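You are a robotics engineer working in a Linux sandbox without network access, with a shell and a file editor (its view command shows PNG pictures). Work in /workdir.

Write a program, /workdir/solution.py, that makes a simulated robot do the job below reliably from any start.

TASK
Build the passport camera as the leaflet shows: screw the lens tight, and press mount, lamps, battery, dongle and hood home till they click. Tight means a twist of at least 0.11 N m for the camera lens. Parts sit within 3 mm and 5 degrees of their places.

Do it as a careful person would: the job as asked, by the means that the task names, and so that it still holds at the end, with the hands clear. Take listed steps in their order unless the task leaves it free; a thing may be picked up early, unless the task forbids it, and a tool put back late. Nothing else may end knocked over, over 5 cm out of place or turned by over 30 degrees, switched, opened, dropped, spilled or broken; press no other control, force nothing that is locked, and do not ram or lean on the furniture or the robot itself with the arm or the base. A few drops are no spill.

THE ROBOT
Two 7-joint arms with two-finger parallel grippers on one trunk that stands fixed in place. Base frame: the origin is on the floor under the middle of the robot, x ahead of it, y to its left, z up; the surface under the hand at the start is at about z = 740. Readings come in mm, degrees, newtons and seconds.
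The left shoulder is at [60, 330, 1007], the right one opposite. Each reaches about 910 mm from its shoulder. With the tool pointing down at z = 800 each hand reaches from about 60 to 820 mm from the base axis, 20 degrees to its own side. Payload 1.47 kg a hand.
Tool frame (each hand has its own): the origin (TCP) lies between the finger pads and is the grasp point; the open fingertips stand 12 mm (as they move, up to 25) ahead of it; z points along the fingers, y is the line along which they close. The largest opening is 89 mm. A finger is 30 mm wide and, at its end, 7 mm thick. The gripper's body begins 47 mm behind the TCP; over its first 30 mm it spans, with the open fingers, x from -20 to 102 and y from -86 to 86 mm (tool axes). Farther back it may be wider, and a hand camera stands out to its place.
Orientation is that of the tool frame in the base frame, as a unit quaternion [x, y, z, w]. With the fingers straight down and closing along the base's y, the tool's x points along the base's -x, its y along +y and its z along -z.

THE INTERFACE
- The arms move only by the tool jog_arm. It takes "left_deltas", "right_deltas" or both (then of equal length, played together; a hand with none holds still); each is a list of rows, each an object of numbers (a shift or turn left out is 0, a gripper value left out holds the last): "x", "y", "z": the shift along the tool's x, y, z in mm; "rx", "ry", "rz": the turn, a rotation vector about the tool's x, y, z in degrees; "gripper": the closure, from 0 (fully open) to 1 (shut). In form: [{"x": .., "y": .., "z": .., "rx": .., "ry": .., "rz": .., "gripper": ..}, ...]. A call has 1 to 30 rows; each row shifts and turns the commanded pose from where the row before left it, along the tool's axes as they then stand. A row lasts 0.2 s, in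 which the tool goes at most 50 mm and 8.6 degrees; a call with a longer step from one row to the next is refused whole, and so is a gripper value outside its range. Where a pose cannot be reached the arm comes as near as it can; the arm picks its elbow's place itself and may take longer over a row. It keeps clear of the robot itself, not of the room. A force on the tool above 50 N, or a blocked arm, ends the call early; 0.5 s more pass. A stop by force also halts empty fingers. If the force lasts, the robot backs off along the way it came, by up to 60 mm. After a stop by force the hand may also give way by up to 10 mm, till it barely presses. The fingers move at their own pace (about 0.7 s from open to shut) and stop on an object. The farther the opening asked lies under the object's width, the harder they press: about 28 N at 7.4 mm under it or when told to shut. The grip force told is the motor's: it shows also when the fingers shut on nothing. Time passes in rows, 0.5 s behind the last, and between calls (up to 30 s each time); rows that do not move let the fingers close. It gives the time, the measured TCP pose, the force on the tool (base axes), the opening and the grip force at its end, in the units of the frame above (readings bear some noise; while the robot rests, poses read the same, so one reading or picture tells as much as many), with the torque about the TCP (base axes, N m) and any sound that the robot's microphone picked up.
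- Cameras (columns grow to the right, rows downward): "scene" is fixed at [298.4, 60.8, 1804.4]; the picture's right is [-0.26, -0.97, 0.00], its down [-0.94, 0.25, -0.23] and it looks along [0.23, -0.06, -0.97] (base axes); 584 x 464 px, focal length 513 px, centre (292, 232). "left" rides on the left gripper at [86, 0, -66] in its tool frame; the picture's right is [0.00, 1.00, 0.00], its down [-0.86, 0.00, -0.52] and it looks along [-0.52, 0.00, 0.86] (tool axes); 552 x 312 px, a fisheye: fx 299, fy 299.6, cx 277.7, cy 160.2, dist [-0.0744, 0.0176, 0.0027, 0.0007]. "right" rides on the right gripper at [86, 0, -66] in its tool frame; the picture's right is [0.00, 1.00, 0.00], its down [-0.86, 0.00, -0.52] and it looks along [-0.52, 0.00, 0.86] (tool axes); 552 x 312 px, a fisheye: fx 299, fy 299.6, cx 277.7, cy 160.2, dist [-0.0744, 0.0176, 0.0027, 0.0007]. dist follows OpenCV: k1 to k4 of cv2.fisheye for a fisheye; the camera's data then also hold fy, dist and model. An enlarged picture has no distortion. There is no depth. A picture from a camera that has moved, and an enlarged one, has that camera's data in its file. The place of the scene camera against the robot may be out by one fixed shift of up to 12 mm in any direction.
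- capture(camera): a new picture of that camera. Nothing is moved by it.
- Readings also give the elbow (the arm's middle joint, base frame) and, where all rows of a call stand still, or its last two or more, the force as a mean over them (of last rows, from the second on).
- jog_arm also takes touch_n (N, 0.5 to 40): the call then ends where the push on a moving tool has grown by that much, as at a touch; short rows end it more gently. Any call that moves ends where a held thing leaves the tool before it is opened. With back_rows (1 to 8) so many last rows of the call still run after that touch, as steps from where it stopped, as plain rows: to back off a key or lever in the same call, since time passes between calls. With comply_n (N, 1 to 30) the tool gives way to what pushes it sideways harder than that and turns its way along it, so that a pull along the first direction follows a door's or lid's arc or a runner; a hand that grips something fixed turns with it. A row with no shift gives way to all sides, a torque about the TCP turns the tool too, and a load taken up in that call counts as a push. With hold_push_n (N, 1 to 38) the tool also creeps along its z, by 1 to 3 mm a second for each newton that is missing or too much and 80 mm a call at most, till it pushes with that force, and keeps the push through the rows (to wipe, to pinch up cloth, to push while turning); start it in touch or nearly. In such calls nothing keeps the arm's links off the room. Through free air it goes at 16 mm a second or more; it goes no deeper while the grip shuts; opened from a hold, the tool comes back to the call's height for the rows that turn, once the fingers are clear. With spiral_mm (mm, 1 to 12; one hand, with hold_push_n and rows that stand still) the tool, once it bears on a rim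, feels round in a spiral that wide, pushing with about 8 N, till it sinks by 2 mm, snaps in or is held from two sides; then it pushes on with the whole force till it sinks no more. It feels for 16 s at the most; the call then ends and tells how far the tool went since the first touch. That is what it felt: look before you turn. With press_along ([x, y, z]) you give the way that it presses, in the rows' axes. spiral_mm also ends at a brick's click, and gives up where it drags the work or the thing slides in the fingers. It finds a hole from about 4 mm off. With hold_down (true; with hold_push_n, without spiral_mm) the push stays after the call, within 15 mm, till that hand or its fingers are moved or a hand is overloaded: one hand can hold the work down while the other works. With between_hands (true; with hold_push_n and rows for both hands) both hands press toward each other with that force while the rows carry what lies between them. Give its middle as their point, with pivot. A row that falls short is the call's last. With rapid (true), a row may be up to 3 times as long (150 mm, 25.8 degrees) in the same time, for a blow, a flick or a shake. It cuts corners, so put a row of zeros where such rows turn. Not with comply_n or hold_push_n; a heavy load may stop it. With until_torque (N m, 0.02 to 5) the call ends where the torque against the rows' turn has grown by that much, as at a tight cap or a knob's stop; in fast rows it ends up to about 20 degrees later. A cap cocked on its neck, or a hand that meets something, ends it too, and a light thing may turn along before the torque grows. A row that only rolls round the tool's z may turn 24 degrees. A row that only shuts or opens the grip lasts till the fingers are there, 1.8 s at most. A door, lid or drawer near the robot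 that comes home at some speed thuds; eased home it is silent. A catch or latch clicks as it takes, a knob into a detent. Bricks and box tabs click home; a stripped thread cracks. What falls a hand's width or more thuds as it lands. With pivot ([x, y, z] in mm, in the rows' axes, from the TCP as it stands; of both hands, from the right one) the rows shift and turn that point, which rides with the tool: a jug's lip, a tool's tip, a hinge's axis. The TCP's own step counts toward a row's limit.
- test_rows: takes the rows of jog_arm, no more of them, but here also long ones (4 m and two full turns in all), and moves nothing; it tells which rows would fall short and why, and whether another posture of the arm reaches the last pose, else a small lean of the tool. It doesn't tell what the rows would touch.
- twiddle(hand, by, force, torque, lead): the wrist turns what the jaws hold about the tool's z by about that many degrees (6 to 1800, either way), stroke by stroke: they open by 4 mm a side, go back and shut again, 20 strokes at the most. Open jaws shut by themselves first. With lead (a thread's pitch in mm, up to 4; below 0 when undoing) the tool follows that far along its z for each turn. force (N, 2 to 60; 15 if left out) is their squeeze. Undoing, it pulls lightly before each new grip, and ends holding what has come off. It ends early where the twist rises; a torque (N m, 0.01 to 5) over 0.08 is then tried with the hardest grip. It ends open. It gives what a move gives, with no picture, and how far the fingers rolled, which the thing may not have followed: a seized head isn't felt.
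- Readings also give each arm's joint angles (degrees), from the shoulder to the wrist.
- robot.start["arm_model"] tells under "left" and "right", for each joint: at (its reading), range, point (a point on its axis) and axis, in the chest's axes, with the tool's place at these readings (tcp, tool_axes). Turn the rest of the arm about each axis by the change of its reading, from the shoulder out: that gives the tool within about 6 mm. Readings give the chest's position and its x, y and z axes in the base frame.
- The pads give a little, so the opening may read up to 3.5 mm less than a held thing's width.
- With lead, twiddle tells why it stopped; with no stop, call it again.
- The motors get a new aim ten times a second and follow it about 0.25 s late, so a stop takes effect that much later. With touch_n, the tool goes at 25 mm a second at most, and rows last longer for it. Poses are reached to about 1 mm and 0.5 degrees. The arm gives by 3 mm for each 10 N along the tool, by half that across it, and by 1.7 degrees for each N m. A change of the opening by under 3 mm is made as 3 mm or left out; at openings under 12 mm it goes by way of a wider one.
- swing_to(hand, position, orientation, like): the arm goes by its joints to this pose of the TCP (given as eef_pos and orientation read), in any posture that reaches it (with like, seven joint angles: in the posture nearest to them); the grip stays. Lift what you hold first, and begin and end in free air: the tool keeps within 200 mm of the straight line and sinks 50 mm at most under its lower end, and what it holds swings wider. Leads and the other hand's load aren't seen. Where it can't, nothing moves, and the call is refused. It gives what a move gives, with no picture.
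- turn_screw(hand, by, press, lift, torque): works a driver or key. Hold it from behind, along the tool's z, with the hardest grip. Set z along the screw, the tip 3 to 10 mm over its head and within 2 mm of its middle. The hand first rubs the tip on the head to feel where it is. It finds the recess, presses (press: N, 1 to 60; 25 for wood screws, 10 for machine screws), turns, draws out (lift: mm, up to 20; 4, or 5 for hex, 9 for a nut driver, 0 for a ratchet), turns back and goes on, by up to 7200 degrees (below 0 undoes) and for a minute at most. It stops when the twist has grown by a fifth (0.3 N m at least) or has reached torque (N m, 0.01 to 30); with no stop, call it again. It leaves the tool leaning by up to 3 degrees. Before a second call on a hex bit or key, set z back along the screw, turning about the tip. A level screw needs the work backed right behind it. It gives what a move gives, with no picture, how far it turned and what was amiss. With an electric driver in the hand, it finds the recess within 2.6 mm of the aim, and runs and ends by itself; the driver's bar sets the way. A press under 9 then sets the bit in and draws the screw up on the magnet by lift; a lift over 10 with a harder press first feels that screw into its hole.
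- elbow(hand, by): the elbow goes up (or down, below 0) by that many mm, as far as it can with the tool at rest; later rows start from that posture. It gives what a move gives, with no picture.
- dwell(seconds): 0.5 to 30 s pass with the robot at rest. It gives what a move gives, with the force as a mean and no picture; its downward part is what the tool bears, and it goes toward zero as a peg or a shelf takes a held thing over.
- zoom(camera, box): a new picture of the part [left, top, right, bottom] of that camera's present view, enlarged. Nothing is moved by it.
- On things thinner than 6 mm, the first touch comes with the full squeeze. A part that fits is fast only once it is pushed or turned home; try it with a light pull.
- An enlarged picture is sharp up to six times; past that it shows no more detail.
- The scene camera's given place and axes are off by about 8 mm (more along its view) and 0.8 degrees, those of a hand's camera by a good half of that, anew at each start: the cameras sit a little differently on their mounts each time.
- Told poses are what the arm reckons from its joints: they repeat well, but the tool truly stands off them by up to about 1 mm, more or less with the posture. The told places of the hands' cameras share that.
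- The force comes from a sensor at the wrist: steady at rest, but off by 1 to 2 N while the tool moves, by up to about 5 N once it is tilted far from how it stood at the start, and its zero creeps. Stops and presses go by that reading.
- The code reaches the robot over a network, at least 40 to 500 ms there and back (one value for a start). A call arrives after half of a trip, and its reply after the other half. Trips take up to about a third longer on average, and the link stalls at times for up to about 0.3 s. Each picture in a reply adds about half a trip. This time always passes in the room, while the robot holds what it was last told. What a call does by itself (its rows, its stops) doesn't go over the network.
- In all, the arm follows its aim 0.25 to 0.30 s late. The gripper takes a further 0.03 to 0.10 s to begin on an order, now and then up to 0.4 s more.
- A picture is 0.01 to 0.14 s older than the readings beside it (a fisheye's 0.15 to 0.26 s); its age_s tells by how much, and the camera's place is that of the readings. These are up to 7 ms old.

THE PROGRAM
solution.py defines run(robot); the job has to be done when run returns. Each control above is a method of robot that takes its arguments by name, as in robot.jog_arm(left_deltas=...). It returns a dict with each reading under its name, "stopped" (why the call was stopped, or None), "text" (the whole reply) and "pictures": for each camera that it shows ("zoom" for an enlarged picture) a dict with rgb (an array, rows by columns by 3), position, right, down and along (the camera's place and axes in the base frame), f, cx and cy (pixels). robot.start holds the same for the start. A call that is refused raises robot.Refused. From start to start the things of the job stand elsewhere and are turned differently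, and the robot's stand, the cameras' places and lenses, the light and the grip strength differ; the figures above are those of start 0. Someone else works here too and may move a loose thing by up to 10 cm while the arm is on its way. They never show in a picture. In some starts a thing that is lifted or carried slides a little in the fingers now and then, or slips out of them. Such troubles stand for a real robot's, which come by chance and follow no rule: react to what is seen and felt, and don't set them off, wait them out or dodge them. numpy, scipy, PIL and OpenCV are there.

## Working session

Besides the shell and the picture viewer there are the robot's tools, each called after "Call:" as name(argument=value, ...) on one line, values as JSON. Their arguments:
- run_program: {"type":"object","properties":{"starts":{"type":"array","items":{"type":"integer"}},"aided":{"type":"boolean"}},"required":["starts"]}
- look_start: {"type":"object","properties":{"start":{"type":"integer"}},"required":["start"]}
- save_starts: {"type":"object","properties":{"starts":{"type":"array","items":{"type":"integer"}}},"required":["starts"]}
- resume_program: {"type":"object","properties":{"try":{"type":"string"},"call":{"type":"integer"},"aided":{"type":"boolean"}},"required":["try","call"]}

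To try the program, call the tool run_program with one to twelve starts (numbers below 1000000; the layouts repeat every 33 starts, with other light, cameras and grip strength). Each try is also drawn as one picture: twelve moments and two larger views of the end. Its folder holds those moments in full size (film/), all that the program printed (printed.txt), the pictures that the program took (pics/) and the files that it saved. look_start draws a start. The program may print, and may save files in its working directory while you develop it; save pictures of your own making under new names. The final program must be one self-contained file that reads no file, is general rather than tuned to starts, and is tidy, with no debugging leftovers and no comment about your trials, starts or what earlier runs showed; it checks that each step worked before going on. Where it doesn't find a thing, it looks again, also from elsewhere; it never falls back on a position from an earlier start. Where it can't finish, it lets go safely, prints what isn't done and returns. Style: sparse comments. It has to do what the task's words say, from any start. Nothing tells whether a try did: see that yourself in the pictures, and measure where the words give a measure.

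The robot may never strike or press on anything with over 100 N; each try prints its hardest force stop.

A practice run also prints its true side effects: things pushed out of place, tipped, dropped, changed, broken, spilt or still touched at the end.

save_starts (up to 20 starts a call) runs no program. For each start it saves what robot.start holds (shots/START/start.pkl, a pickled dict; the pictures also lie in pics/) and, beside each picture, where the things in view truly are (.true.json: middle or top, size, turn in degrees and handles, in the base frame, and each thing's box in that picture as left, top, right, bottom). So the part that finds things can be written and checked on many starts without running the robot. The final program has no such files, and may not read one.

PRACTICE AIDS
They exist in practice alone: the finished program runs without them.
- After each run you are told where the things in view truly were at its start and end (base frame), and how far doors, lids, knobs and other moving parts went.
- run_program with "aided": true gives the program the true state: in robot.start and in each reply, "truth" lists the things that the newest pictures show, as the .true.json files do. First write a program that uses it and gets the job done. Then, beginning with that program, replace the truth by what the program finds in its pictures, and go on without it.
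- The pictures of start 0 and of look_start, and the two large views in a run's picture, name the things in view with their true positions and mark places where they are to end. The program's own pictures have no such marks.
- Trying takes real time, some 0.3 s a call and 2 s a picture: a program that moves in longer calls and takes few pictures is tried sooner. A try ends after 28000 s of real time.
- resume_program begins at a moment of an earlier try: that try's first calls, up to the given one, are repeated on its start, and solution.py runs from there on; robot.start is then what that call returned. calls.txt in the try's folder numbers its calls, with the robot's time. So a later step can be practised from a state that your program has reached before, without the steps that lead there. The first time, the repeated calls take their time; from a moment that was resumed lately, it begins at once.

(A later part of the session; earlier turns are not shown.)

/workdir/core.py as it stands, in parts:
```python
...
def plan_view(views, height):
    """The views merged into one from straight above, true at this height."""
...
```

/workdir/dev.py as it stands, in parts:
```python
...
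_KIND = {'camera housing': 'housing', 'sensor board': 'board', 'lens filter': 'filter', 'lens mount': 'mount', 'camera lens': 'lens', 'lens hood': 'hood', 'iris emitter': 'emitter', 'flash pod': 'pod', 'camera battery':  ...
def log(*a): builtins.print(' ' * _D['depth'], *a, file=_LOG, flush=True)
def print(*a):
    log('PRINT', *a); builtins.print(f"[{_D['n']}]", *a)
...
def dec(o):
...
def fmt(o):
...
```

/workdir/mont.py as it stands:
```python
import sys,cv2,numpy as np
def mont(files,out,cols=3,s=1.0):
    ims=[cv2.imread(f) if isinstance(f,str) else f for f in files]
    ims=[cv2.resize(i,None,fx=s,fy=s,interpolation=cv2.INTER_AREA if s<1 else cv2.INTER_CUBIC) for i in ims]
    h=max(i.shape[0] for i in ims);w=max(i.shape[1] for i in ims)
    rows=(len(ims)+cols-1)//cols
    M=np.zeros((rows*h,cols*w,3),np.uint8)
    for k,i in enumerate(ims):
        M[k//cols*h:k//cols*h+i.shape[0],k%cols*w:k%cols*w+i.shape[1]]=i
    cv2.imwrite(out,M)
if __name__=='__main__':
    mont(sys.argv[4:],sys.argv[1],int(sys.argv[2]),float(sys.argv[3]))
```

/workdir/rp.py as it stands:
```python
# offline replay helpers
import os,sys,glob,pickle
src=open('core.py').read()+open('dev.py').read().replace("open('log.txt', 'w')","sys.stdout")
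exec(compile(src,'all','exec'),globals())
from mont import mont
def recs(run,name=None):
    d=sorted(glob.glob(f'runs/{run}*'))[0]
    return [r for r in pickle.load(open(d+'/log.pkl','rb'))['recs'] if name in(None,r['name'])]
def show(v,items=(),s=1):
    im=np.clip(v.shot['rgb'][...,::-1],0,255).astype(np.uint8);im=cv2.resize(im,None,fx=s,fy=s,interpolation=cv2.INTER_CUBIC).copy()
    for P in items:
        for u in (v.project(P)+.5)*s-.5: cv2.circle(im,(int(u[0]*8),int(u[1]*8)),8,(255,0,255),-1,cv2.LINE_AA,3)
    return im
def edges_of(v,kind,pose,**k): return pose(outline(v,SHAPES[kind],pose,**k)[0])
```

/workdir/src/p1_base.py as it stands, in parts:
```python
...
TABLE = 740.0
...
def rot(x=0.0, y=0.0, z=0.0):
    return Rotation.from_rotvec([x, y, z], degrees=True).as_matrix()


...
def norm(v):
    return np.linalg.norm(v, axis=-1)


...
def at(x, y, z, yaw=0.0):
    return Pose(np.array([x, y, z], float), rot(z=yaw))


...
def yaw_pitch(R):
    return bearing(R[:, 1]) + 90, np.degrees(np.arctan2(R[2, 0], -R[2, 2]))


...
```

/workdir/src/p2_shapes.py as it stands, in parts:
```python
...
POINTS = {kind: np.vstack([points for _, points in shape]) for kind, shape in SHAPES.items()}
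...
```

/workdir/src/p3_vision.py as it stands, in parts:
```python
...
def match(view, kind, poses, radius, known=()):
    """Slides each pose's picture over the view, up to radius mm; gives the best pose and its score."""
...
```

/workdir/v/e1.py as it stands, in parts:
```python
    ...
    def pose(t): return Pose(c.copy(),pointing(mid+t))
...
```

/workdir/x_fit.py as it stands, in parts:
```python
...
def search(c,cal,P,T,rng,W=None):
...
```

```bash
cd /workdir && cat > ins.py <<'EOF'
# ins.py RUN kind : heights (above home) of the held part during insertion
import sys,re,glob
for d in sorted(glob.glob(f'runs/{sys.argv[1]}*')):
    L=open(d+'/log.txt').read().split('\n');kind=None;off=None;line=''
    for l in L:
        m=re.search(r'==== INSTALL (\w+) \[(.*?)\]',l)
        if m:
            kind=m[1];home=740+float(m[2].split()[-1]);off=None
        if kind not in sys.argv[2:]: continue
        m=re.search(r'-> <[-\d.]+,[-\d.]+,([\d.]+) .*hold .* at <[-\d.]+,[-\d.]+,([\d.]+) .*?TRUE.*?z\[([\d.]+)',l)
        if m:
            if line: print(line)
            off=z-float(m[2]); line=f"{d[5:]} {kind} seatz{float(m[1])-home:+.1f} heldz{float(m[2])-float(m[3]):+.1f}:"
        m=re.search(r'#\d+ \d+s \w jog_arm (\d+)r(.*?)=> <[-\d.]+,[-\d.]+,([\d.]+) ',l)
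        if m:
            z=float(m[3])
            if off is not None and ('push' in m[2] or 'touch' in m[2]):
                f=re.search(r'_n=([\d.]+)',m[2])[1]
                line+=f" {'T' if 'touch' in m[2] else 'rub' if m[1]=='30' else 'sp' if 'spiral' in m[2] else f}:{z-off-home:.1f}"+('*' if 'heard' in l else '')
            if ' g' in m[2]: off=None
    if line: print(line)
EOF
python ins.py 012 battery dongle; python ins.py 018 battery dongle | awk '{c[$1 $2]++; if (c[$1 $2]<=3) print}'
```

```text
018_start10 battery seatz-0.4 heldz+1.3: T:7.7 5:6.1 4:6.1 rub:6.0 8:5.8 2:5.8
018_start10 battery seatz-0.3 heldz+0.8: T:6.4 5:6.1 4:6.1 rub:6.0 8:5.6 2:5.6
018_start10 battery seatz-0.1 heldz+0.8: T:7.4 5:6.2 4:6.2 rub:5.8 8:5.6 2:5.7
018_start11 battery seatz-0.5 heldz+0.2: T:7.5 5:6.2 4:6.2 rub:5.9 8:5.7 2:5.7
018_start11 battery seatz-0.6 heldz+0.2: T:6.5 5:5.8 4:5.8 rub:5.5 8:5.4 2:5.4
018_start11 battery seatz-0.9 heldz+0.4: T:6.7 5:6.3 4:6.3 rub:5.5 8:5.4 2:5.4
018_start5 battery seatz-1.7 heldz+0.0: T:7.5 5:5.9 4:5.9 rub:5.5 8:5.1 2:5.1
018_start5 battery seatz-1.8 heldz-0.7: T:5.4 5:5.3 4:5.3 rub:4.9 8:4.6 2:4.7
018_start5 battery seatz-0.3 heldz-0.3: T:6.5 5:5.6 4:5.5 rub:5.1 8:4.8 14:4.1 20:2.6 2:2.6
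018_start5 dongle seatz-0.4 heldz-0.1: T:7.3 5:6.9 4:6.9 rub:6.6 8:6.2 14:4.9 20:3.6 2:3.9
018_start6 battery seatz-0.6 heldz-0.6: T:6.4 5:6.0 4:6.0 rub:5.8 8:5.5 2:5.5
018_start6 battery seatz-0.8 heldz+0.4: T:6.2 5:6.0 4:5.9 rub:5.6 8:5.5 2:5.5
018_start6 battery seatz-0.7 heldz+0.4: T:7.3 5:6.0 4:6.0 rub:5.5 8:5.4 2:5.4
018_start6 dongle seatz-0.3 heldz+2.7: T:11.2 5:9.7 4:9.7 rub:9.5 8:9.1 2:9.2
018_start6 dongle seatz-0.3 heldz+2.4: T:11.2 5:9.8 4:9.8 rub:9.0 8:8.7 2:9.0
018_start6 dongle seatz-0.1 heldz+2.0: T:10.4 5:9.5 4:9.5 rub:9.1 8:8.6 2:8.8
018_start7 battery seatz-1.2 heldz-0.4: T:6.4 5:6.0 4:5.9 rub:5.5 8:5.4 2:5.4
018_start7 battery seatz-1.3 heldz+0.6: T:6.1 5:5.7 4:5.7 rub:5.3 8:5.2 2:5.2
018_start7 battery seatz-1.5 heldz+0.3: T:5.9 5:5.5 4:5.4 rub:5.0 8:5.0 2:5.0
018_start8 battery seatz-0.1 heldz+0.4: T:6.4 5:6.0 4:6.0 rub:5.9 8:5.7 2:5.7
018_start8 battery seatz-0.5 heldz+0.2: T:6.4 5:6.3 4:6.3 rub:6.0 8:5.9 2:5.9
018_start8 battery seatz-0.2 heldz+1.0: T:6.4 5:5.9 4:5.9 rub:5.7 8:5.6 2:5.6
018_start8 dongle seatz-1.0 heldz-1.8: T:4.8 5:4.6 8:3.9 14:2.5 20:-1.7* 2:-1.5
018_start9 battery seatz-0.4 heldz+0.2: T:6.5 5:6.2 4:6.2 rub:5.9 8:5.8 2:5.8
018_start9 battery seatz-0.8 heldz+0.8: T:6.5 5:6.3 4:6.3 rub:5.8 8:5.7 2:5.7
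018_start9 battery seatz-0.3 heldz-0.1: T:6.6 5:6.1 4:6.1 rub:5.9 8:5.8 2:5.8Traceback (most recent call last):
  File "/workdir/ins.py", line 13, in <module>
    off=z-float(m[2]); line=f"{d[5:]} {kind} seatz{float(m[1])-home:+.1f} heldz{float(m[2])-float(m[3]):+.1f}:"
        ^
NameError: name 'z' is not defined
```

```bash
cd /workdir && sed -i 's/^    L=open/    z=0;L=open/' ins.py && python ins.py 018 board mount filter lens hood; python ins.py 018 pod emitter | awk '{print}' | cut -c5- | head -80
```

```text
018_start10 board seatz-0.4 heldz+0.1: T:2.9 5:2.8 4:2.8 rub:2.9 8:2.9 2:3.0
018_start10 mount seatz-0.4 heldz-0.4: T:1.5 5:1.4 8:1.4 14:1.3 20:1.2 2:1.1
018_start10 filter seatz-0.5 heldz+0.2: T:2.4 5:2.2 8:2.2 2:2.3
018_start11 board seatz-0.6 heldz-0.1: T:2.0 5:2.0 8:2.0 2:2.0
018_start11 mount seatz-0.5 heldz-0.8: T:0.9 5:0.8 8:0.7 14:0.5 20:-0.6* 2:-0.6
018_start11 filter seatz-0.6 heldz+0.2: T:1.8 5:1.8 8:1.8 2:1.8
018_start4 board seatz-1.4 heldz-0.9: T:0.6 5:0.5 8:0.5 2:0.6
018_start4 mount seatz-1.2 heldz-1.2: T:0.1 5:0.1 8:-0.0 14:-0.1 20:-0.2 2:0.2
018_start5 board seatz+0.3 heldz-0.4: T:-0.3 5:-0.3 8:-0.4 2:-0.4
018_start5 mount seatz-0.2 heldz+0.3: T:1.6 5:1.5 8:1.4 14:1.4 20:1.2 2:1.4
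018_start5 filter seatz-1.3 heldz-0.6: T:5.7 5:5.4 4:1.4 rub:0.5 8:0.4 2:0.6
018_start5 lens seatz+0.0 heldz-0.2: T:3.1* 5:2.6 8:2.6 2:2.6
018_start5 hood seatz-0.1 heldz+0.7: T:1.6 5:1.5 8:1.3 14:1.2 20:1.1 2:1.5
018_start6 board seatz-0.6 heldz-0.8: T:-1.1 5:-1.1 8:-1.1 2:-1.2
018_start6 mount seatz-0.7 heldz-0.5: T:0.5 5:0.5 8:0.3 14:0.2 20:-0.2 2:0.3
018_start6 filter seatz-1.1 heldz+0.5: T:2.0 5:1.8 8:1.9 2:1.9
018_start7 board seatz+0.0 heldz-0.6: T:-0.6 5:-0.6 8:-0.6 2:-0.7 T:-0.6 2:-0.6
018_start7 mount seatz-0.2 heldz-0.3: T:1.2 5:1.2 8:1.1 14:1.0 20:0.8 2:1.1
018_start7 filter seatz-0.1 heldz+0.3: T:2.9 5:2.8 8:2.8 2:2.9
018_start8 board seatz-0.2 heldz+0.7: T:2.2 5:2.1 8:2.0 2:2.1
018_start8 mount seatz-0.2 heldz+0.3: T:1.2 5:1.1 8:1.0 14:0.8 20:-0.3* 2:-0.3
018_start8 filter seatz-0.5 heldz-0.7: T:1.5 5:1.4 8:1.4 2:1.5
018_start8 lens seatz-0.8 heldz+0.5: T:2.3* 5:2.2 8:2.2 2:2.3
018_start9 board seatz-0.4 heldz+0.3: T:1.5 5:1.5 8:1.5 2:1.5
018_start9 mount seatz-0.5 heldz+0.5: T:1.2 5:1.1 8:1.1 14:0.9 20:-0.2* 2:-0.2
018_start9 filter seatz+0.1 heldz+0.0: T:2.7 5:2.4 8:2.4 2:2.5
start10 emitter seatz-0.1 heldz-0.4: T:4.8 5:0.2* 8:0.2 2:0.2
start10 pod seatz-0.4 heldz+0.7: T:4.7 5:1.6 8:1.5 14:1.4 20:0.4* 2:0.4
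start10 pod seatz+0.1 heldz+0.0: T:2.0 5:1.9 8:1.9 14:1.8 20:0.7* 2:0.7
start10 pod seatz-0.2 heldz+0.8: T:1.7 5:1.6 8:1.6 14:1.4 20:0.5* 2:0.5
start10 pod seatz-0.5 heldz+0.0: T:4.9 5:1.5 8:1.4 14:1.3 20:0.1* 2:0.2
start10 pod seatz-0.4 heldz-0.1: T:4.6 5:1.2 8:1.1 14:1.0 20:0.1* 2:0.1
start10 pod seatz-0.4 heldz+0.8: T:5.1 5:1.6 8:1.5 14:0.4* 2:0.4
start10 emitter seatz-0.6 heldz-0.6: T:1.2 5:1.1 8:1.0 14:1.0 20:0.8 2:1.1
start11 pod seatz-0.4 heldz+0.8: T:2.2 5:2.1 8:2.1 14:2.0 20:1.8 2:2.1
start11 pod seatz-0.2 heldz+0.3: T:1.9 5:1.9 8:1.8 14:1.7 20:0.8* 2:0.8
start11 pod seatz-0.5 heldz+2.9: T:4.4 5:4.3 4:4.3 rub:4.3 8:4.3 2:4.3
start11 pod seatz-0.5 heldz+2.9: T:4.4 5:4.3 4:4.3 rub:4.3 8:4.2 2:4.3
start11 pod seatz-0.4 heldz+2.9: T:4.4 5:4.2 4:4.3 rub:4.3 8:4.2 2:4.3
start11 pod seatz-0.4 heldz+2.5: T:4.1 5:4.0 4:4.0 rub:4.0 8:4.0 2:4.0 T:-17.0 T:-23.2
start11 pod seatz-0.6 heldz+0.9: T:1.5 5:1.4 8:1.3 14:1.1 20:0.3* 2:0.4
start11 emitter seatz-0.4 heldz-0.4: T:4.5 5:1.0 8:0.9 14:0.8 20:-0.3* 2:-0.3
start11 emitter seatz-0.6 heldz-0.3: T:1.1 5:0.9 8:0.8 14:-0.3* 2:-0.3
start11 pod seatz-0.1 heldz-0.3: T:1.6 5:1.5 8:1.4 14:0.6* 2:0.6
start11 pod seatz-0.3 heldz+0.6: T:5.4 5:1.8 8:1.8 14:0.7* 2:0.7
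start11 pod seatz-0.3 heldz+0.0: T:1.6 5:1.5 8:1.5 14:1.4 20:1.5 2:1.7
start5 emitter seatz-1.7 heldz-2.4: T:2.3 5:-0.8 8:-0.8 14:-2.1* 2:-2.1
start5 pod seatz-0.9 heldz+0.2: T:1.3 5:1.3 8:1.2 14:1.1 20:1.1 2:1.3
start5 pod seatz-1.6 heldz-0.3: T:1.4 5:1.3 8:1.2 14:0.2* 2:0.2
start5 pod seatz-1.0 heldz+0.2: T:4.8 5:1.5 8:1.2 14:1.0 20:0.3* 2:0.3
start5 pod seatz-1.2 heldz-0.3: T:4.7 5:1.3 8:1.2 14:1.2 20:1.1 2:1.3
start5 pod seatz-1.3 heldz-0.2: T:4.4 5:1.3 8:1.2 14:1.1 20:1.0 2:1.3
start5 pod seatz-1.2 heldz-0.6: T:1.4 5:1.3 8:1.2 14:1.2 20:1.0 2:1.3
start5 emitter seatz-1.3 heldz+0.0: T:1.0 5:0.9 8:0.9 14:0.8 20:0.7 2:1.0
start6 pod seatz-0.4 heldz+0.4: T:1.9 5:1.8 8:1.7 14:1.7 20:1.7 2:2.0
start6 pod seatz-0.4 heldz+1.0: T:6.0 5:2.0 8:1.9 14:1.7 20:0.8* 2:0.8
start6 pod seatz-0.5 heldz+0.0: T:1.8 5:1.7 8:1.7 14:1.6 20:0.5* 2:0.4
start6 emitter seatz-0.9 heldz+0.3: T:4.5 5:1.0 8:0.9 14:0.7 20:-0.2* 2:-0.2
start6 emitter seatz-0.4 heldz-0.1: T:4.6 5:4.6 4:1.0 rub:1.0 8:1.0 14:0.9 20:0.8 2:1.0
start6 pod seatz-0.4 heldz-0.3: T:1.5 5:1.4 8:1.4 14:0.2* 2:0.2
start6 pod seatz+0.0 heldz+0.2: T:1.9 5:1.8 8:1.7 14:1.6 20:0.3* 2:0.3
start6 pod seatz-1.8 heldz+0.5: T:1.4 5:1.3 8:1.3 14:1.2 20:0.1* 2:0.0
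start7 pod seatz-0.5 heldz+0.8: T:2.8 5:2.6 8:2.6 14:1.5* 2:1.5
start7 pod seatz-0.8 heldz+0.5: T:2.0 5:1.9 8:1.9 14:1.8 20:1.7 2:2.0
start7 pod seatz-0.9 heldz+0.6: T:1.6 5:1.5 8:1.5 14:1.4 20:1.5 2:1.6
start7 emitter seatz-1.1 heldz-0.6: T:5.5 5:5.5 4:5.5 rub:0.7 8:0.6 14:-0.3* 2:-0.3
start7 emitter seatz-1.1 heldz-0.3: T:1.1 5:1.1 8:1.0 14:0.9 20:0.8 2:1.1
start7 pod seatz-0.7 heldz+0.4: T:1.7 5:1.6 8:1.6 14:1.5 20:0.6* 2:0.6
start7 pod seatz-0.8 heldz+0.1: T:1.8 5:1.4 8:1.4 14:1.3 20:1.1 2:1.5
start7 pod seatz-0.7 heldz-0.9: T:5.0 5:4.7 4:4.5 rub:1.2 8:1.1 14:1.0 20:0.9 2:1.2
start8 emitter seatz-1.0 heldz-0.2: T:1.2 5:1.1 8:1.1 14:1.0 20:-0.1* 2:-0.1
start8 pod seatz-1.0 heldz-0.2: T:1.6 5:1.5 8:1.5 14:1.4 20:1.3 2:1.6
start8 pod seatz-1.1 heldz-0.4: T:1.5 5:1.4 8:1.3 14:0.3* 2:0.3
start8 pod seatz-1.2 heldz+0.4: T:1.8 5:1.8 8:1.7 14:1.6 20:1.6 2:1.8
start8 pod seatz-1.0 heldz-0.1: T:5.2 5:1.4 8:1.2 14:0.1* 2:0.1
start8 pod seatz-1.2 heldz-0.1: T:1.8 5:1.7 8:1.7 14:1.6 20:1.5 2:1.7
start8 pod seatz-1.0 heldz+0.0: T:1.4 5:1.3 8:1.2 14:1.1 20:0.2* 2:0.2
start8 emitter seatz-1.2 heldz-0.2: T:1.4 5:1.3 8:1.2 14:0.0* 2:0.0
start9 pod seatz-0.6 heldz+0.3: T:1.8 5:1.8 8:1.7 14:1.6 20:1.5 2:1.8
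start9 pod seatz-0.9 heldz+0.4: T:2.0 5:1.9 8:1.9 14:1.8 20:0.9* 2:0.8
start9 pod seatz-0.8 heldz+0.3: T:1.9 5:1.8 8:1.7 14:0.5* 2:0.5
start9 emitter seatz-0.6 heldz-0.6: T:5.4 5:4.8 4:1.5 rub:1.4 8:1.4 14:1.2 20:0.2* 2:0.4
start9 emitter seatz-0.8 heldz-0.6: T:3.9 5:0.9 8:0.9 14:0.8 20:0.7 2:1.0
start9 pod seatz-0.3 heldz+0.5: T:4.6 5:1.6 8:1.5 14:1.4 20:0.2* 2:0.2
start9 pod seatz-0.7 heldz+0.3: T:1.5 5:1.4 8:1.1 14:1.1 20:0.9 2:1.4
start9 pod seatz+0.0 heldz-0.6: T:5.4 5:5.2 4:4.8 rub:1.4 8:1.3 14:1.2 20:1.0 2:1.4
```

```bash
cd /workdir && awk '/==== INSTALL pod/{c++} c==3||c==4' runs/018_start11/log.txt | sed 's/  */ /g' | cut -c1-210 | grep -v "hold_push_n=[24] \|hold_push_n=5" | head -64
```

```text
 ==== INSTALL pod [-72. 42. 26.] after call 131
 take( pod<623.1,-307.6,740.0 yaw0.0 z1.000> (-72.43 42.43 26))
 choose -> (Plan(5.7 r <619.4,-307.6,777.1 y0 p38> w18.9 o33 -> <707.9,170.4,766.0 yaw45.0 z1.000>) True) 
 #132 230s R jog_arm 2r => <713.4,85.2,827.0 y30 p22> w25.6 F[0.1, 0.1, -0.1] 
 #133 234s R jog_arm 16r g33 => <619.7,-308.4,827.0 y0 p38> w32.4 F[0.1, -0.1, 0.0] 
 examine( R pod<623.1,-307.6,740.0 yaw0.0 z1.000>)
 #134 234s R zoom box=(213 173 342 302) => 
 fit pod moved [-0.2 0.1 0. ] turn [-0. -0. -0.] share 1.00
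 -> None pod<623.2,-309.1,740.0 yaw-0.0 z1.000>TRUE [623.0, -309.0, 750.0] yaw-55.0 tilt0 z[740.0, 761.0]
 choose -> (Plan(4.9 r <619.5,-309.1,777.1 y0 p38> w18.9 o33 -> <707.9,170.4,766.0 yaw45.0 z1.000>) True) 
 #135 236s R jog_arm 3r g33 => <620.3,-308.9,827.1 y-0 p38> w32.4 F[0.1, 0.0, -0.1] 
 #136 239s R jog_arm 14r touch_n=5 => <619.4,-308.8,777.3 y-0 p38> w32.4 F[0.0, -0.1, -0.1] 
 #137 240s R jog_arm 1r g0 => <619.4,-308.9,777.3 y-0 p38> w18.8 F[0.0, -0.2, 0.0] 
 -> (Plan(4.9 r <619.5,-309.1,777.1 y0 p38> w18.9 o33 -> <707.9,170.4,766.0 yaw45.0 z1.000>) True) 
 insert( R <707.9,170.4,766.0 yaw45.0 z1.000> (-72.43 42.43 26))
 #138 245s R jog_arm 22r => <705.8,167.9,830.1 y44 p38> w18.8 F[0.0, 0.1, -0.1] 
 sight( R (-72.43 42.43 26))
 #139 245s R zoom box=(164 128 393 312) => 
 fit pod moved [0.3 0.3 0.1] turn [-0.3 0.3 -0. ] share 0.69
 fit pod moved [ 0.2 0.3 -0. ] turn [-0.4 0.4 -0. ] share 0.66
 fit pod moved [ 0.2 0.2 -0.1] turn [-0.5 0.6 -0. ] share 0.66
 fit housing moved [-0.3 -0.1 -0.5] turn [-0. 0. -0.1] share 0.90
 -> <707.7,170.2,765.5 yaw44.7 z1.000> hold <-19.4,-0.0,32.0 y-0 p38> at <708.8,170.8,792.9 yaw44.7 z1.000> TRUE [708.0, 170.0, 800.0] yaw-12.0 tilt0 z[790.0, 810.0] housing <671.6,94.5,740.0 yaw-85.2 z1.000> T
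 #140 247s R jog_arm 2r => <704.6,166.5,812.4 y44 p38> w18.8 F[0.1, 0.0, -0.1] 
 #141 249s R jog_arm 10r touch_n=4.00 => <704.8,167.1,807.6 y44 p38> w18.8 F[0.0, 0.2, 0.7] 9 : TOUCH
 #145 261s R jog_arm 5r hold_push_n=8 => <704.7,167.1,807.5 y44 p39> w18.8 F[-0.2, 0.1, 7.2] 
 #147 264s R jog_arm 2r => <703.8,166.5,815.7 y45 p39> w18.8 F[0.0, 0.1, -0.4] 
 #148 265s R jog_arm 3r => <704.8,167.4,828.1 y44 p38> w18.8 F[0.3, -0.1, -0.4] 
 sight( R (-72.43 42.43 26))
 #149 265s R zoom box=(163 125 396 312) => 
 fit pod moved [-0. -0. -0.1] turn [-0.1 0.1 -0. ] share 0.64
 fit pod moved [-0. -0.1 -0. ] turn [-0.2 0.2 -0. ] share 0.64
 fit pod moved [-0.1 -0.1 0.1] turn [-0.4 0.4 -0. ] share 0.64
 fit housing moved [ 0. 0.1 -0.5] turn [-0. 0. 0.] share 0.92
 -> <707.7,170.3,765.5 yaw44.8 z1.000> hold <-19.5,-0.0,32.0 y-0 p38> at <707.9,170.4,790.9 yaw44.8 z1.000> TRUE [707.0, 170.0, 798.0] yaw-12.0 tilt0 z[788.0, 809.0] housing <671.6,94.5,740.0 yaw-85.1 z1.000> T
 #150 266s R jog_arm 2r => <704.8,167.0,812.9 y45 p38> w18.8 F[0.2, 0.1, -0.1] 
 #151 268s R jog_arm 10r touch_n=4.00 => <705.1,167.3,807.6 y45 p38> w18.8 F[0.3, 0.0, 0.2] 7 : TOUCH
 #155 280s R jog_arm 5r hold_push_n=8 => <704.9,166.8,807.4 y44 p39> w18.8 F[-0.7, -0.2, 8.0] 
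 #157 283s R jog_arm 2r => <704.3,166.6,814.7 y45 p38> w18.8 F[0.2, 0.0, -0.2] 
 #158 284s R jog_arm 3r => <704.5,167.0,829.1 y45 p38> w18.8 F[0.3, 0.1, -0.2] 
 sight( R (-72.43 42.43 26))
 #159 284s R zoom box=(164 126 395 312) => 
 fit pod moved [-0. -0. -0.] turn [-0.1 0.1 -0. ] share 0.72
 fit housing moved [ 0.1 0.1 -0.4] turn [-0. 0. 0.] share 0.95
 -> <707.8,170.4,765.6 yaw44.8 z1.000> hold <-19.6,-0.0,32.0 y-0 p38> at <707.6,170.2,791.9 yaw44.9 z1.000> TRUE [707.0, 170.0, 799.0] yaw-12.0 tilt1 z[789.0, 810.0] housing <671.7,94.7,740.0 yaw-85.1 z1.000> T
 #160 286s R jog_arm 2r => <704.5,166.9,813.0 y45 p39> w18.8 F[0.2, 0.0, 0.0] 
 #161 288s R jog_arm 10r touch_n=4.00 => <704.9,167.0,807.6 y45 p39> w18.8 F[0.0, -0.1, 0.7] 8 : TOUCH
 #165 300s R jog_arm 5r hold_push_n=8 => <704.5,167.1,807.4 y45 p39> w18.8 F[-0.1, 0.0, 7.9] 
 #167 303s R jog_arm 2r => <704.0,167.0,815.0 y44 p39> w18.8 F[0.1, 0.1, 0.2] 
 #168 304s R jog_arm 3r => <704.3,167.3,828.8 y44 p38> w18.8 F[0.1, 0.1, -0.1] 
 sight( R (-72.43 42.43 26))
 #169 304s R zoom box=(164 126 395 312) => 
 fit pod moved [-0. -0.1 -0.1] turn [-0.1 0.1 -0. ] share 0.73
 fit housing moved [-0.1 0.1 -0.4] turn [-0. 0. 0.] share 0.97
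 -> <707.7,170.5,765.6 yaw44.7 z1.000> hold <-19.7,-0.0,32.0 y-0 p39> at <707.5,170.4,791.5 yaw44.6 z1.000> TRUE [707.0, 170.0, 799.0] yaw-12.0 tilt0 z[789.0, 810.0] housing <671.6,94.8,740.0 yaw-85.1 z1.000> T
 #170 305s R jog_arm 2r => <704.2,167.2,812.6 y44 p38> w18.8 F[0.2, 0.0, 0.0] 
 #171 308s R jog_arm 10r touch_n=4.00 => <704.7,167.4,807.4 y45 p38> w18.8 F[0.2, -0.1, 0.6] 9 : TOUCH
 #175 320s R jog_arm 5r hold_push_n=8 => <704.4,167.1,807.3 y44 p39> w18.8 F[-0.5, -0.2, 7.9] 
 #177 322s R jog_arm 2r => <704.1,166.6,814.2 y44 p39> w18.8 F[0.1, 0.0, -0.1] 
 SETBACK in insert: the pod does not go into its seat
 PRINT pod: the pod does not go into its seat
 recover()
 #178 324s R jog_arm 5r => <703.9,166.7,840.4 y44 p39> w18.8 F[0.1, 0.0, -0.3] 
 put_aside( R)
```

```bash
cd /workdir && cat > t12.py <<'EOF'
exec(open('rp.py').read())
for d in sorted(glob.glob('runs/018*')):
    last=None;out=[]
    for r in recs(d[5:]):
        if r['name']!='sight': last=None; continue
        if last: continue
        last=1
        job=dec(r['job']);aft=dec(r['after']);hand=r['args'][0][1]['hand']
        arm=[a for a in job.arms if a.hand==hand][0];arm2=[a for a in aft.arms if a.hand==hand][0]
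        k=arm.held.kind;mid=(POINTS[k].min(0)+POINTS[k].max(0))/2
        c=(arm.pose@arm.held.pose)(mid);c2=(arm.pose@arm2.held.pose)(mid)
        t=min([t for t in r['truth_after'] if _KIND.get(t['name'])==k],key=lambda t:norm(t['centre']-c))
        y,p=yaw_pitch(arm.pose.R);e=rot(z=y).T@(t['centre']-c);e2=rot(z=y).T@(t['centre']-c2)
        if norm(e)>1.7 or norm(e2)>1.7 or t['tilt']>1: print(d[9:],r['n'],k,f'p{p:.0f}','true-pred',e,'true-fit',e2,'tilt',t['tilt'])
EOF
python t12.py
```

```text
 PRINT start10 308 battery p22 true-pred [ 1.   0.2 -2.9] true-fit [-0.1  0.3 -0.1] tilt 6
[0] start10 308 battery p22 true-pred [ 1.   0.2 -2.9] true-fit [-0.1  0.3 -0.1] tilt 6
 PRINT start11 138 pod p38 true-pred [-0.8 -0.  -3.1] true-fit [-1.3 -0.  -3.1] tilt 0
[0] start11 138 pod p38 true-pred [-0.8 -0.  -3.1] true-fit [-1.3 -0.  -3.1] tilt 0
 PRINT start5 105 emitter p14 true-pred [ 0.3  0.4 -0.1] true-fit [1.  0.6 2.1] tilt 0
[0] start5 105 emitter p14 true-pred [ 0.3  0.4 -0.1] true-fit [1.  0.6 2.1] tilt 0
 PRINT start6 383 dongle p52 true-pred [ 1.2  0.4 -1.1] true-fit [ 0.1  0.4 -1.7] tilt 0
[0] start6 383 dongle p52 true-pred [ 1.2  0.4 -1.1] true-fit [ 0.1  0.4 -1.7] tilt 0
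 PRINT start7 150 pod p14 true-pred [-1.7 -0.7  0.5] true-fit [-0.6 -0.7  0.2] tilt 0
[0] start7 150 pod p14 true-pred [-1.7 -0.7  0.5] true-fit [-0.6 -0.7  0.2] tilt 0
 PRINT start8 74 filter p0 true-pred [-1.8  0.7  0.5] true-fit [-1.8  0.8  0.7] tilt 0
[0] start8 74 filter p0 true-pred [-1.8  0.7  0.5] true-fit [-1.8  0.8  0.7] tilt 0
 PRINT start8 359 dongle p-38 true-pred [-0.9  0.9  1.9] true-fit [-1.1  1.   1.8] tilt 1
[0] start8 359 dongle p-38 true-pred [-0.9  0.9  1.9] true-fit [-1.1  1.   1.8] tilt 1
```

```bash
cd /workdir && grep -n -B14 -A3 "missed the\|slipped out" runs/018_start10/log.txt | sed 's/  */ /g' | cut -c1-230 | grep -v "choose\|PRINT\|fit " | head -70
```

```text
209- park( R)
210- #115 202s R jog_arm 28r => <330.7,-530.3,960.3 y-30 p-0> w25.7 F[-0.2, -0.1, 0.1] 
211- #116 207s L jog_arm 25r g33 => <755.3,155.2,827.8 y-0 p22> w32.8 F[0.1, 0.1, 0.0] 
212- examine( L pod<755.3,155.6,740.0 yaw0.0 z1.000>)
213- #117 207s L zoom box=(210 135 345 270) => 
215- -> None pod<753.5,155.7,740.0 yaw-0.0 z1.000>TRUE [753.0, 155.0, 750.0] yaw7.0 tilt0 z[740.0, 761.0]
217- #118 209s L jog_arm 3r g33 => <753.1,155.8,827.7 y-0 p22> w32.8 F[0.2, 0.1, 0.0] 
218- !! MOVED flash pod [753.0, 155.0, 750.0] yaw7.0 -> [724.0, 69.0, 750.0] yaw7.0 tilt0
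219- #119 212s L jog_arm 14r touch_n=5 => <752.7,156.2,776.7 y0 p22> w32.8 F[0.2, 0.1, 0.1] 
220- #120 213s L jog_arm 1r g0 => <752.3,155.2,776.8 y0 p22> w0.0 F[0.1, 0.2, 0.0] 
221- #121 215s L jog_arm 1r g33 => <752.4,155.2,776.8 y0 p22> w32.8 F[0.1, 0.1, 0.1] 
222: SETBACK in take: the fingers missed the pod
224- recover()
225- #122 216s L jog_arm 5r => <752.6,156.0,802.0 y0 p22> w32.8 F[0.1, 0.1, 0.0] 
226- survey()
--
422- #217 387s R jog_arm 3r g33 => <551.2,-179.4,823.8 y30 p-0> w32.8 F[0.0, 0.4, 0.0] 
423- examine( R pod<550.5,-179.0,740.1 yaw0.0 z1.000>)
424- #218 387s R zoom box=(203 98 346 241) => 
426- -> None pod<550.5,-179.5,740.1 yaw-0.0 z1.000>TRUE [551.0, -180.0, 750.0] yaw-143.0 tilt0 z[740.0, 761.0]
428- #219 389s R jog_arm 3r g33 => <551.1,-179.3,824.0 y30 p0> w32.8 F[0.0, 0.4, 0.0] 
429- #220 392s R jog_arm 14r touch_n=5 => <550.6,-179.3,772.4 y30 p-0> w32.8 F[0.0, 0.2, 0.0] 
430- #221 393s R jog_arm 1r g0 => <550.6,-179.3,772.6 y30 p0> w18.7 F[-0.1, 0.3, 0.1] 
431- -> (Plan(2.5 r <550.5,-179.5,773.3 y30 p0> w18.9 o33 -> <475.7,17.6,766.0 yaw15.0 z1.000>) True) cpu2.3
432- insert( R <475.7,17.6,766.0 yaw15.0 z1.000> (12.43 42.43 26))
433- !! MOVED flash pod [551.0, -180.0, 750.0] yaw-143.0 -> [523.0, -125.0, 753.0] yaw-135.0 tilt36
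434- #222 396s R jog_arm 13r => <509.8,-70.9,823.8 y38 p0> w0.0 F[-0.1, 0.5, -0.2] 9 : the held thing left the tool
435: SETBACK in insert: the part slipped out of the fingers
437- recover()
438- !! MOVED flash pod [523.0, -125.0, 753.0] yaw-135.0 -> [532.0, -133.0, 750.0] yaw-137.0 tilt0
439- #223 397s R jog_arm 5r => <509.6,-71.2,848.7 y38 p0> w0.0 F[-0.2, 0.4, -0.1] 
--
807- #433 802s R jog_arm 22r g66 => <380.2,-158.2,821.0 y0 p-0> w65.9 F[0.1, 0.6, -0.3] 
808- examine( R battery<380.1,-158.2,740.0 yaw0.0 z1.000>)
809- #434 802s R zoom box=(174 72 376 274) => 
811- -> None battery<380.8,-159.3,739.9 yaw0.0 z1.000>TRUE [381.0, -159.0, 751.0] yaw-180.0 tilt0 z[740.0, 762.0]
813- #435 803s R jog_arm 2r g66 => <380.7,-159.8,821.0 y0 p-0> w65.9 F[0.0, 0.4, -0.2] 
814- #436 806s R jog_arm 14r touch_n=5 => <381.2,-159.3,772.1 y0 p-0> w65.9 F[0.2, 0.2, -0.1] 
815- #437 808s R jog_arm 1r g0 => <381.0,-159.3,772.2 y0 p-0> w51.9 F[0.0, 0.2, 0.1] 
816- -> (Plan(3.0 r <380.8,-159.3,771.8 y0 p0> w52 o66 -> <402.0,4.2,766.0 yaw19.4 z1.000>) True) 
817- insert( R <402.0,4.2,766.0 yaw19.4 z1.000> (88.00 30.00 26))
818- !! MOVED camera battery [381.0, -160.0, 751.0] yaw-180.0 -> [393.0, -170.0, 751.0] yaw151.0 tilt0
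819- #438 809s R jog_arm 12r => <382.9,-146.6,825.0 y1 p0> w8.6 F[0.0, 0.3, -0.1] 6 : the held thing left the tool
820: SETBACK in insert: the part slipped out of the fingers
822- park( L)
823- park( R)
824- #439 814s R jog_arm 20r => <330.1,-530.8,959.9 y-30 p-0> w0.0 F[0.3, 0.5, -0.3] 
```

```bash
cd /workdir && ls runs/018_start10 && cat runs/018_start10/printed.txt | cut -c1-300
```

```text
calls.txt
film
film.png
log.pkl
log.txt
pics
printed.txt
solution.py
[121] pod: the fingers missed the pod
[222] pod: the part slipped out of the fingers
[347] battery: the battery does not go into its seat
[412] battery: the battery does not go into its seat
[438] battery: the part slipped out of the fingers
calls 439 time 813.8
```

```bash
cd /workdir && awk '/==== INSTALL filter/{c++} c>=1' runs/018_start4/log.txt | sed 's/  */ /g' | cut -c1-260 | grep -v "fit " | head -90
```

```text
 ==== INSTALL filter [-30. 0. 38.] after call 75
 take( filter<645.4,187.3,740.0 yaw0.0 z1.000> (-30.00 0.00 38))
 choose -> (Plan(3.7 l <645.3,187.3,770.2 y-15 p7> w24 o38 -> <500.4,142.4,778.0 yaw-15.0 z1.000>) True) 
 #76 135s L jog_arm 9r g38 => <645.1,187.5,820.8 y-15 p7> w38.0 F[0.0, -0.1, -0.1] 
 examine( L filter<645.4,187.3,740.0 yaw0.0 z1.000>)
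 #77 135s L zoom box=(204 98 349 243) => 
 -> None filter<646.3,189.4,740.0 yaw-0.0 z1.000>TRUE [646.0, 191.0, 745.0] yaw96.0 tilt0 z[740.0, 750.0]
 choose -> (Plan(3.4 l <646.3,189.4,770.2 y-15 p7> w24 o38 -> <500.4,142.4,778.0 yaw-15.0 z1.000>) True) 
 #78 137s L jog_arm 3r g38 => <646.1,189.2,820.1 y-15 p7> w38.0 F[0.0, -0.4, 0.2] 
 #79 141s L jog_arm 14r touch_n=5 => <645.2,189.0,770.7 y-15 p7> w38.0 F[-0.2, -0.1, 0.2] 
 !! MOVED lens filter [646.0, 191.0, 745.0] yaw96.0 -> [645.0, 170.0, 745.0] yaw66.0 tilt0
 #80 142s L jog_arm 1r g0 => <644.9,188.7,770.4 y-15 p7> w0.0 F[-0.5, -0.1, -0.3] 1 : the force on the tool passed its limit at 50 N (the readings are from after the stop)
 !! MOVED lens filter [645.0, 170.0, 745.0] yaw66.0 -> [641.0, 153.0, 745.0] yaw66.0 tilt0
 #81 143s L jog_arm 1r g38 => <645.8,189.1,771.9 y-15 p7> w38.0 F[0.0, 0.1, 1.6] 
 SETBACK in take: the fingers missed the filter
 PRINT filter: the fingers missed the filter
 recover()
 #82 145s L jog_arm 5r => <645.3,189.4,795.9 y-15 p7> w38.0 F[0.0, 0.0, 0.1] 
 survey()
 #83 148s L jog_arm 11r => <645.1,189.9,1081.0 y-15 p7> w38.0 F[-0.1, -0.1, -0.1] 
 #84 151s L jog_arm 11r g89 => <404.8,160.4,1080.9 y0 p31> w88.8 F[0.0, 0.3, -0.2] 
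 #85 151s L capture => 
 #86 154s L jog_arm 8r => <555.4,220.6,1080.2 y0 p31> w88.8 F[-0.3, 0.1, -0.1] 
 #87 154s L capture => 
 #88 157s L jog_arm 8r => <694.6,159.9,1080.6 y0 p36> w88.8 F[-0.3, 0.3, -0.1] 
 #89 157s L capture => 
 park( L)
 #90 163s L jog_arm 24r => <329.9,530.3,959.7 y30 p0> w88.8 F[0.0, -0.3, -0.1] 
 #91 168s R jog_arm 20r g89 => <406.2,-158.7,1079.1 y0 p31> w88.8 F[0.2, -0.4, 0.1] 
 #92 168s R capture => 
 #93 170s R jog_arm 8r => <555.9,-220.1,1078.6 y0 p31> w88.8 F[0.2, -0.3, -0.1] 
 #94 170s R capture => 
 #95 173s R jog_arm 8r => <695.8,-160.5,1078.7 y-0 p36> w88.8 F[0.0, -0.5, -0.3] 
 #96 173s R capture => 
 -> None housing <472.6,133.5,740.0 yaw-163.0 z1.000> loose don(600,-336):0.70 emi(538,-77):0.68 emi(630,-92):0.62 len(485,298):0.53 bat(666,113):0.47 pod(638,-192):0.90 fil(641,151):0.38 pod(438,-180):0.73 pod(748,-89):0.72 pod(477,-27):0.66 pod(693,-10):0.66
 ==== INSTALL filter [-30. 0. 38.] after call 96
 take( filter<641.3,151.1,740.0 yaw0.0 z1.000> (-30.00 0.00 38))
 choose -> (Plan(4.8 l <641.4,151.0,770.2 y-45 p-7> w24 o38 -> <501.3,142.3,778.0 yaw-0.0 z1.000>) True) 
 park( R)
 #97 184s R jog_arm 24r => <329.5,-530.3,960.2 y-30 p-0> w88.8 F[0.2, 0.3, -0.1] 
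 #98 190s L jog_arm 23r g38 => <641.0,150.7,820.5 y-45 p-7> w38.0 F[0.1, -0.3, 0.0] 
 examine( L filter<641.3,151.1,740.0 yaw0.0 z1.000>)
 #99 190s L zoom box=(197 66 351 220) => 
 -> None filter<640.5,151.3,740.0 yaw-0.0 z1.000>TRUE [640.0, 153.0, 745.0] yaw66.0 tilt0 z[740.0, 750.0]
 choose -> (Plan(3.7 l <640.5,151.2,770.2 y-45 p-7> w24 o38 -> <501.3,142.3,778.0 yaw-0.0 z1.000>) True) 
 #100 192s L jog_arm 2r g38 => <640.1,151.1,820.6 y-45 p-7> w38.0 F[0.0, -0.6, 0.0] 
 #101 195s L jog_arm 14r touch_n=5 => <640.6,150.5,770.5 y-45 p-7> w38.0 F[0.0, -0.5, 0.2] 
 !! MOVED lens filter [640.0, 153.0, 745.0] yaw66.0 -> [635.0, 145.0, 745.0] yaw65.0 tilt0
 #102 197s L jog_arm 1r g0 => <642.2,149.5,774.0 y-45 p-7> w0.0 F[0.6, -1.0, 4.6] 
 !! MOVED lens filter [635.0, 145.0, 745.0] yaw65.0 -> [628.0, 136.0, 745.0] yaw66.0 tilt0
 #103 198s L jog_arm 1r g38 => <642.0,149.5,774.3 y-45 p-7> w38.0 F[0.0, -0.2, 0.5] 
 SETBACK in take: the fingers missed the filter
 PRINT filter: the fingers missed the filter
 recover()
 #104 200s L jog_arm 5r => <640.6,150.6,795.5 y-45 p-7> w38.0 F[-0.1, -0.4, 0.0] 
 survey()
 #105 203s L jog_arm 11r => <640.7,151.0,1075.1 y-45 p-7> w38.0 F[-0.1, -0.4, 0.0] 
 #106 207s L jog_arm 13r g89 => <355.7,290.1,1079.8 y-0 p31> w88.8 F[0.2, -0.2, -0.2] 
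 #107 207s L capture => 
 #108 209s L jog_arm 8r => <505.6,350.1,1079.8 y-0 p31> w88.8 F[-0.2, -0.2, 0.0] 
 #109 209s L capture => 
 #110 212s L jog_arm 8r => <645.8,289.6,1080.1 y-0 p36> w88.8 F[-0.1, 0.4, -0.1] 
 #111 212s L capture => 
 #112 216s R jog_arm 16r g89 => <355.4,-289.2,1079.7 y-0 p31> w88.8 F[-0.4, -0.1, 0.0] 
 #113 216s R capture => 
 #114 219s R jog_arm 8r => <505.3,-350.1,1079.5 y-0 p31> w88.8 F[0.0, -0.3, 0.3] 
 #115 219s R capture => 
 #116 222s R jog_arm 8r => <644.7,-289.9,1079.7 y-0 p36> w88.8 F[0.1, -0.2, 0.0] 
 #117 222s R capture => 
 SETBACK in survey: the housing is not in sight
 SETBACK in recover: the housing is not in sight
 PRINT filter: the housing is not in sight
 park( L)
 #118 228s L jog_arm 20r => <330.2,530.0,960.7 y30 p0> w88.8 F[0.0, -0.2, -0.1] 
 park( R)
 #119 232s R jog_arm 20r => <329.8,-529.9,960.1 y-30 p-0> w88.8 F[-0.2, 0.0, -0.1] 
```

```bash
cd /workdir && cat > t13.py <<'EOF'
exec(open('rp.py').read())
ims=[]
for r in recs('018_start4','examine')[-2:]:
    v=dec(r['views'])[0]
    ims.append(show(v)); 
    print(v.rgb.shape,[t for t in r['truth_after'] if 'filter' in t['name']])
    print([ (t['name'],t['centre']) for t in r['truth_after']])
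h=min(i.shape[0] for i in ims)
cv2.imwrite('v/a.png',np.hstack([i[:h] for i in ims]))
EOF
python t13.py; sed -n 76,84p runs/018_start4/calls.txt | cut -c1-300; grep -n "calibrate" -A8 runs/018_start4/log.txt | grep -e "->" 
```

```text
 PRINT (552, 552, 3) [{'name': 'lens filter', 'centre': [646.0, 191.0, 745.0], 'size': [24.0, 24.0, 10.0], 'yaw': 96.0, 'tilt': 0, 'foot_top_z': [740.0, 750.0]}]
[0] (552, 552, 3) [{'name': 'lens filter', 'centre': [646.0, 191.0, 745.0], 'size': [24.0, 24.0, 10.0], 'yaw': 96.0, 'tilt': 0, 'foot_top_z': [740.0, 750.0]}]
 PRINT [('camera housing', [473.0, 134.0, 760.0]), ('sensor board', [501.0, 142.0, 772.0]), ('lens filter', [646.0, 191.0, 745.0]), ('lens mount', [502.0, 142.0, 777.0]), ('camera lens', [484.0, 299.0, 762.0]), ('lens hood', [883.0, 397.0, 752.0]), ('iris emitter', [535.0, -79.0, 750.0]), ('flash pod', [545.0, -26.0, 750.0]), ('flash pod', [436.0, -179.0, 750.0]), ('flash pod', [637.0, -192.0, 750.0]), ('iris emitter', [628.0, -94.0, 750.0]), ('flash pod', [746.0, -90.0, 750.0]), ('flash pod', [476.0, -30.0, 750.0]), ('flash pod', [693.0, -7.0, 750.0]), ('camera battery', [667.0, 112.0, 751.0]), ('signing dongle', [593.0, -343.0, 746.0])]
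[0] [('camera housing', [473.0, 134.0, 760.0]), ('sensor board', [501.0, 142.0, 772.0]), ('lens filter', [646.0, 191.0, 745.0]), ('lens mount', [502.0, 142.0, 777.0]), ('camera lens', [484.0, 299.0, 762.0]), ('lens hood', [883.0, 397.0, 752.0]), ('iris emitter', [535.0, -79.0, 750.0]), ('flash pod', [545.0, -26.0, 750.0]), ('flash pod', [436.0, -179.0, 750.0]), ('flash pod', [637.0, -192.0, 750.0]), ('iris emitter', [628.0, -94.0, 750.0]), ('flash pod', [746.0, -90.0, 750.0]), ('flash pod', [476.0, -30.0, 750.0]), ('flash pod', [693.0, -7.0, 750.0]), ('camera battery', [667.0, 112.0, 751.0]), ('signing dongle', [593.0, -343.0, 746.0])]
 PRINT (552, 552, 3) [{'name': 'lens filter', 'centre': [640.0, 153.0, 745.0], 'size': [24.0, 24.0, 10.0], 'yaw': 66.0, 'tilt': 0, 'foot_top_z': [740.0, 750.0]}]
[0] (552, 552, 3) [{'name': 'lens filter', 'centre': [640.0, 153.0, 745.0], 'size': [24.0, 24.0, 10.0], 'yaw': 66.0, 'tilt': 0, 'foot_top_z': [740.0, 750.0]}]
 PRINT [('camera housing', [473.0, 134.0, 760.0]), ('sensor board', [501.0, 142.0, 772.0]), ('lens filter', [640.0, 153.0, 745.0]), ('lens mount', [502.0, 142.0, 777.0]), ('camera lens', [484.0, 299.0, 762.0]), ('lens hood', [883.0, 397.0, 752.0]), ('iris emitter', [535.0, -79.0, 750.0]), ('flash pod', [545.0, -26.0, 750.0]), ('flash pod', [436.0, -179.0, 750.0]), ('flash pod', [637.0, -192.0, 750.0]), ('iris emitter', [628.0, -94.0, 750.0]), ('flash pod', [746.0, -90.0, 750.0]), ('flash pod', [476.0, -30.0, 750.0]), ('flash pod', [693.0, -7.0, 750.0]), ('camera battery', [667.0, 112.0, 751.0]), ('signing dongle', [593.0, -343.0, 746.0])]
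[0] [('camera housing', [473.0, 134.0, 760.0]), ('sensor board', [501.0, 142.0, 772.0]), ('lens filter', [640.0, 153.0, 745.0]), ('lens mount', [502.0, 142.0, 777.0]), ('camera lens', [484.0, 299.0, 762.0]), ('lens hood', [883.0, 397.0, 752.0]), ('iris emitter', [535.0, -79.0, 750.0]), ('flash pod', [545.0, -26.0, 750.0]), ('flash pod', [436.0, -179.0, 750.0]), ('flash pod', [637.0, -192.0, 750.0]), ('iris emitter', [628.0, -94.0, 750.0]), ('flash pod', [746.0, -90.0, 750.0]), ('flash pod', [476.0, -30.0, 750.0]), ('flash pod', [693.0, -7.0, 750.0]), ('camera battery', [667.0, 112.0, 751.0]), ('signing dongle', [593.0, -343.0, 746.0])]
76 135.1 s jog_arm
77 135.3 s zoom
78 137.1 s jog_arm
79 140.7 s jog_arm
80 141.8 s jog_arm
81 143.2 s jog_arm
82 144.9 s jog_arm
83 147.9 s jog_arm
84 151.3 s jog_arm
```

View /workdir/v/a.png

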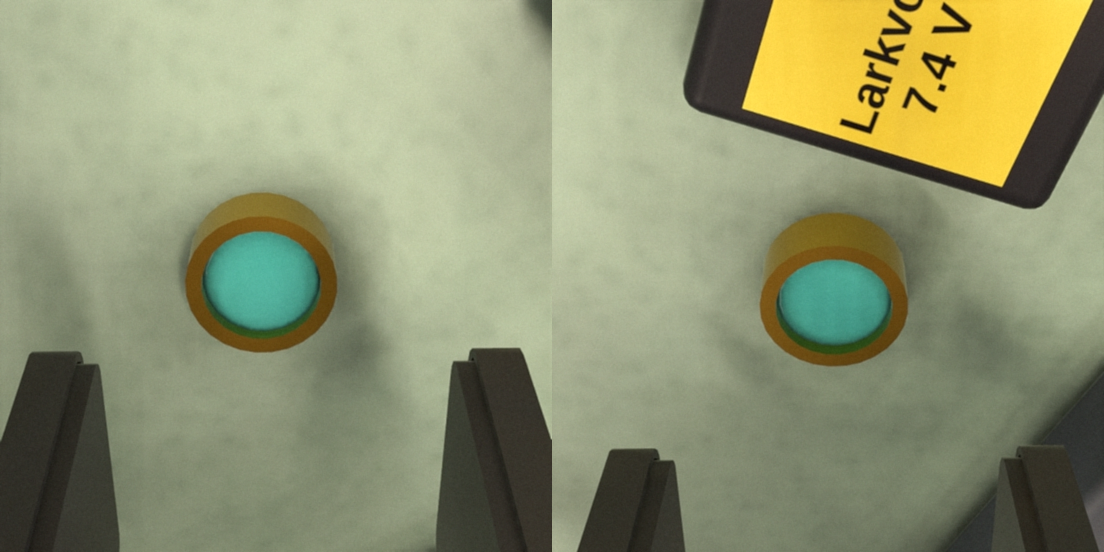

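```bash
cd /workdir && cat > t13.py <<'EOF'
exec(open('rp.py').read())
r=recs('018_start4','survey')[-1]
vs=dec(r['views'])
pv=plan_view(vs,TABLE+28)
poses = [at(600, 0, TABLE, yaw) for yaw in range(0, 360, 4)]
p,s=match(pv,"housing",poses,300);print(fmt(p),s)
a=np.clip(pv.rgb[...,::-1],0,255).astype(np.uint8)
r=recs('018_start4','survey')[-2]
pv=plan_view(dec(r['views']),TABLE+28)
p,s=match(pv,"housing",poses,300);print(fmt(p),s)
b=np.clip(pv.rgb[...,::-1],0,255).astype(np.uint8)
cv2.imwrite('v/a.png',np.hstack([a,b]))
EOF
python t13.py | grep -v PRINT
```

```text
[0] <472.0,136.0,740.0 yaw-164.0 z1.000> 0.22545219593713905
[0] <472.0,132.0,740.0 yaw-164.0 z1.000> 0.31624457576681214
```

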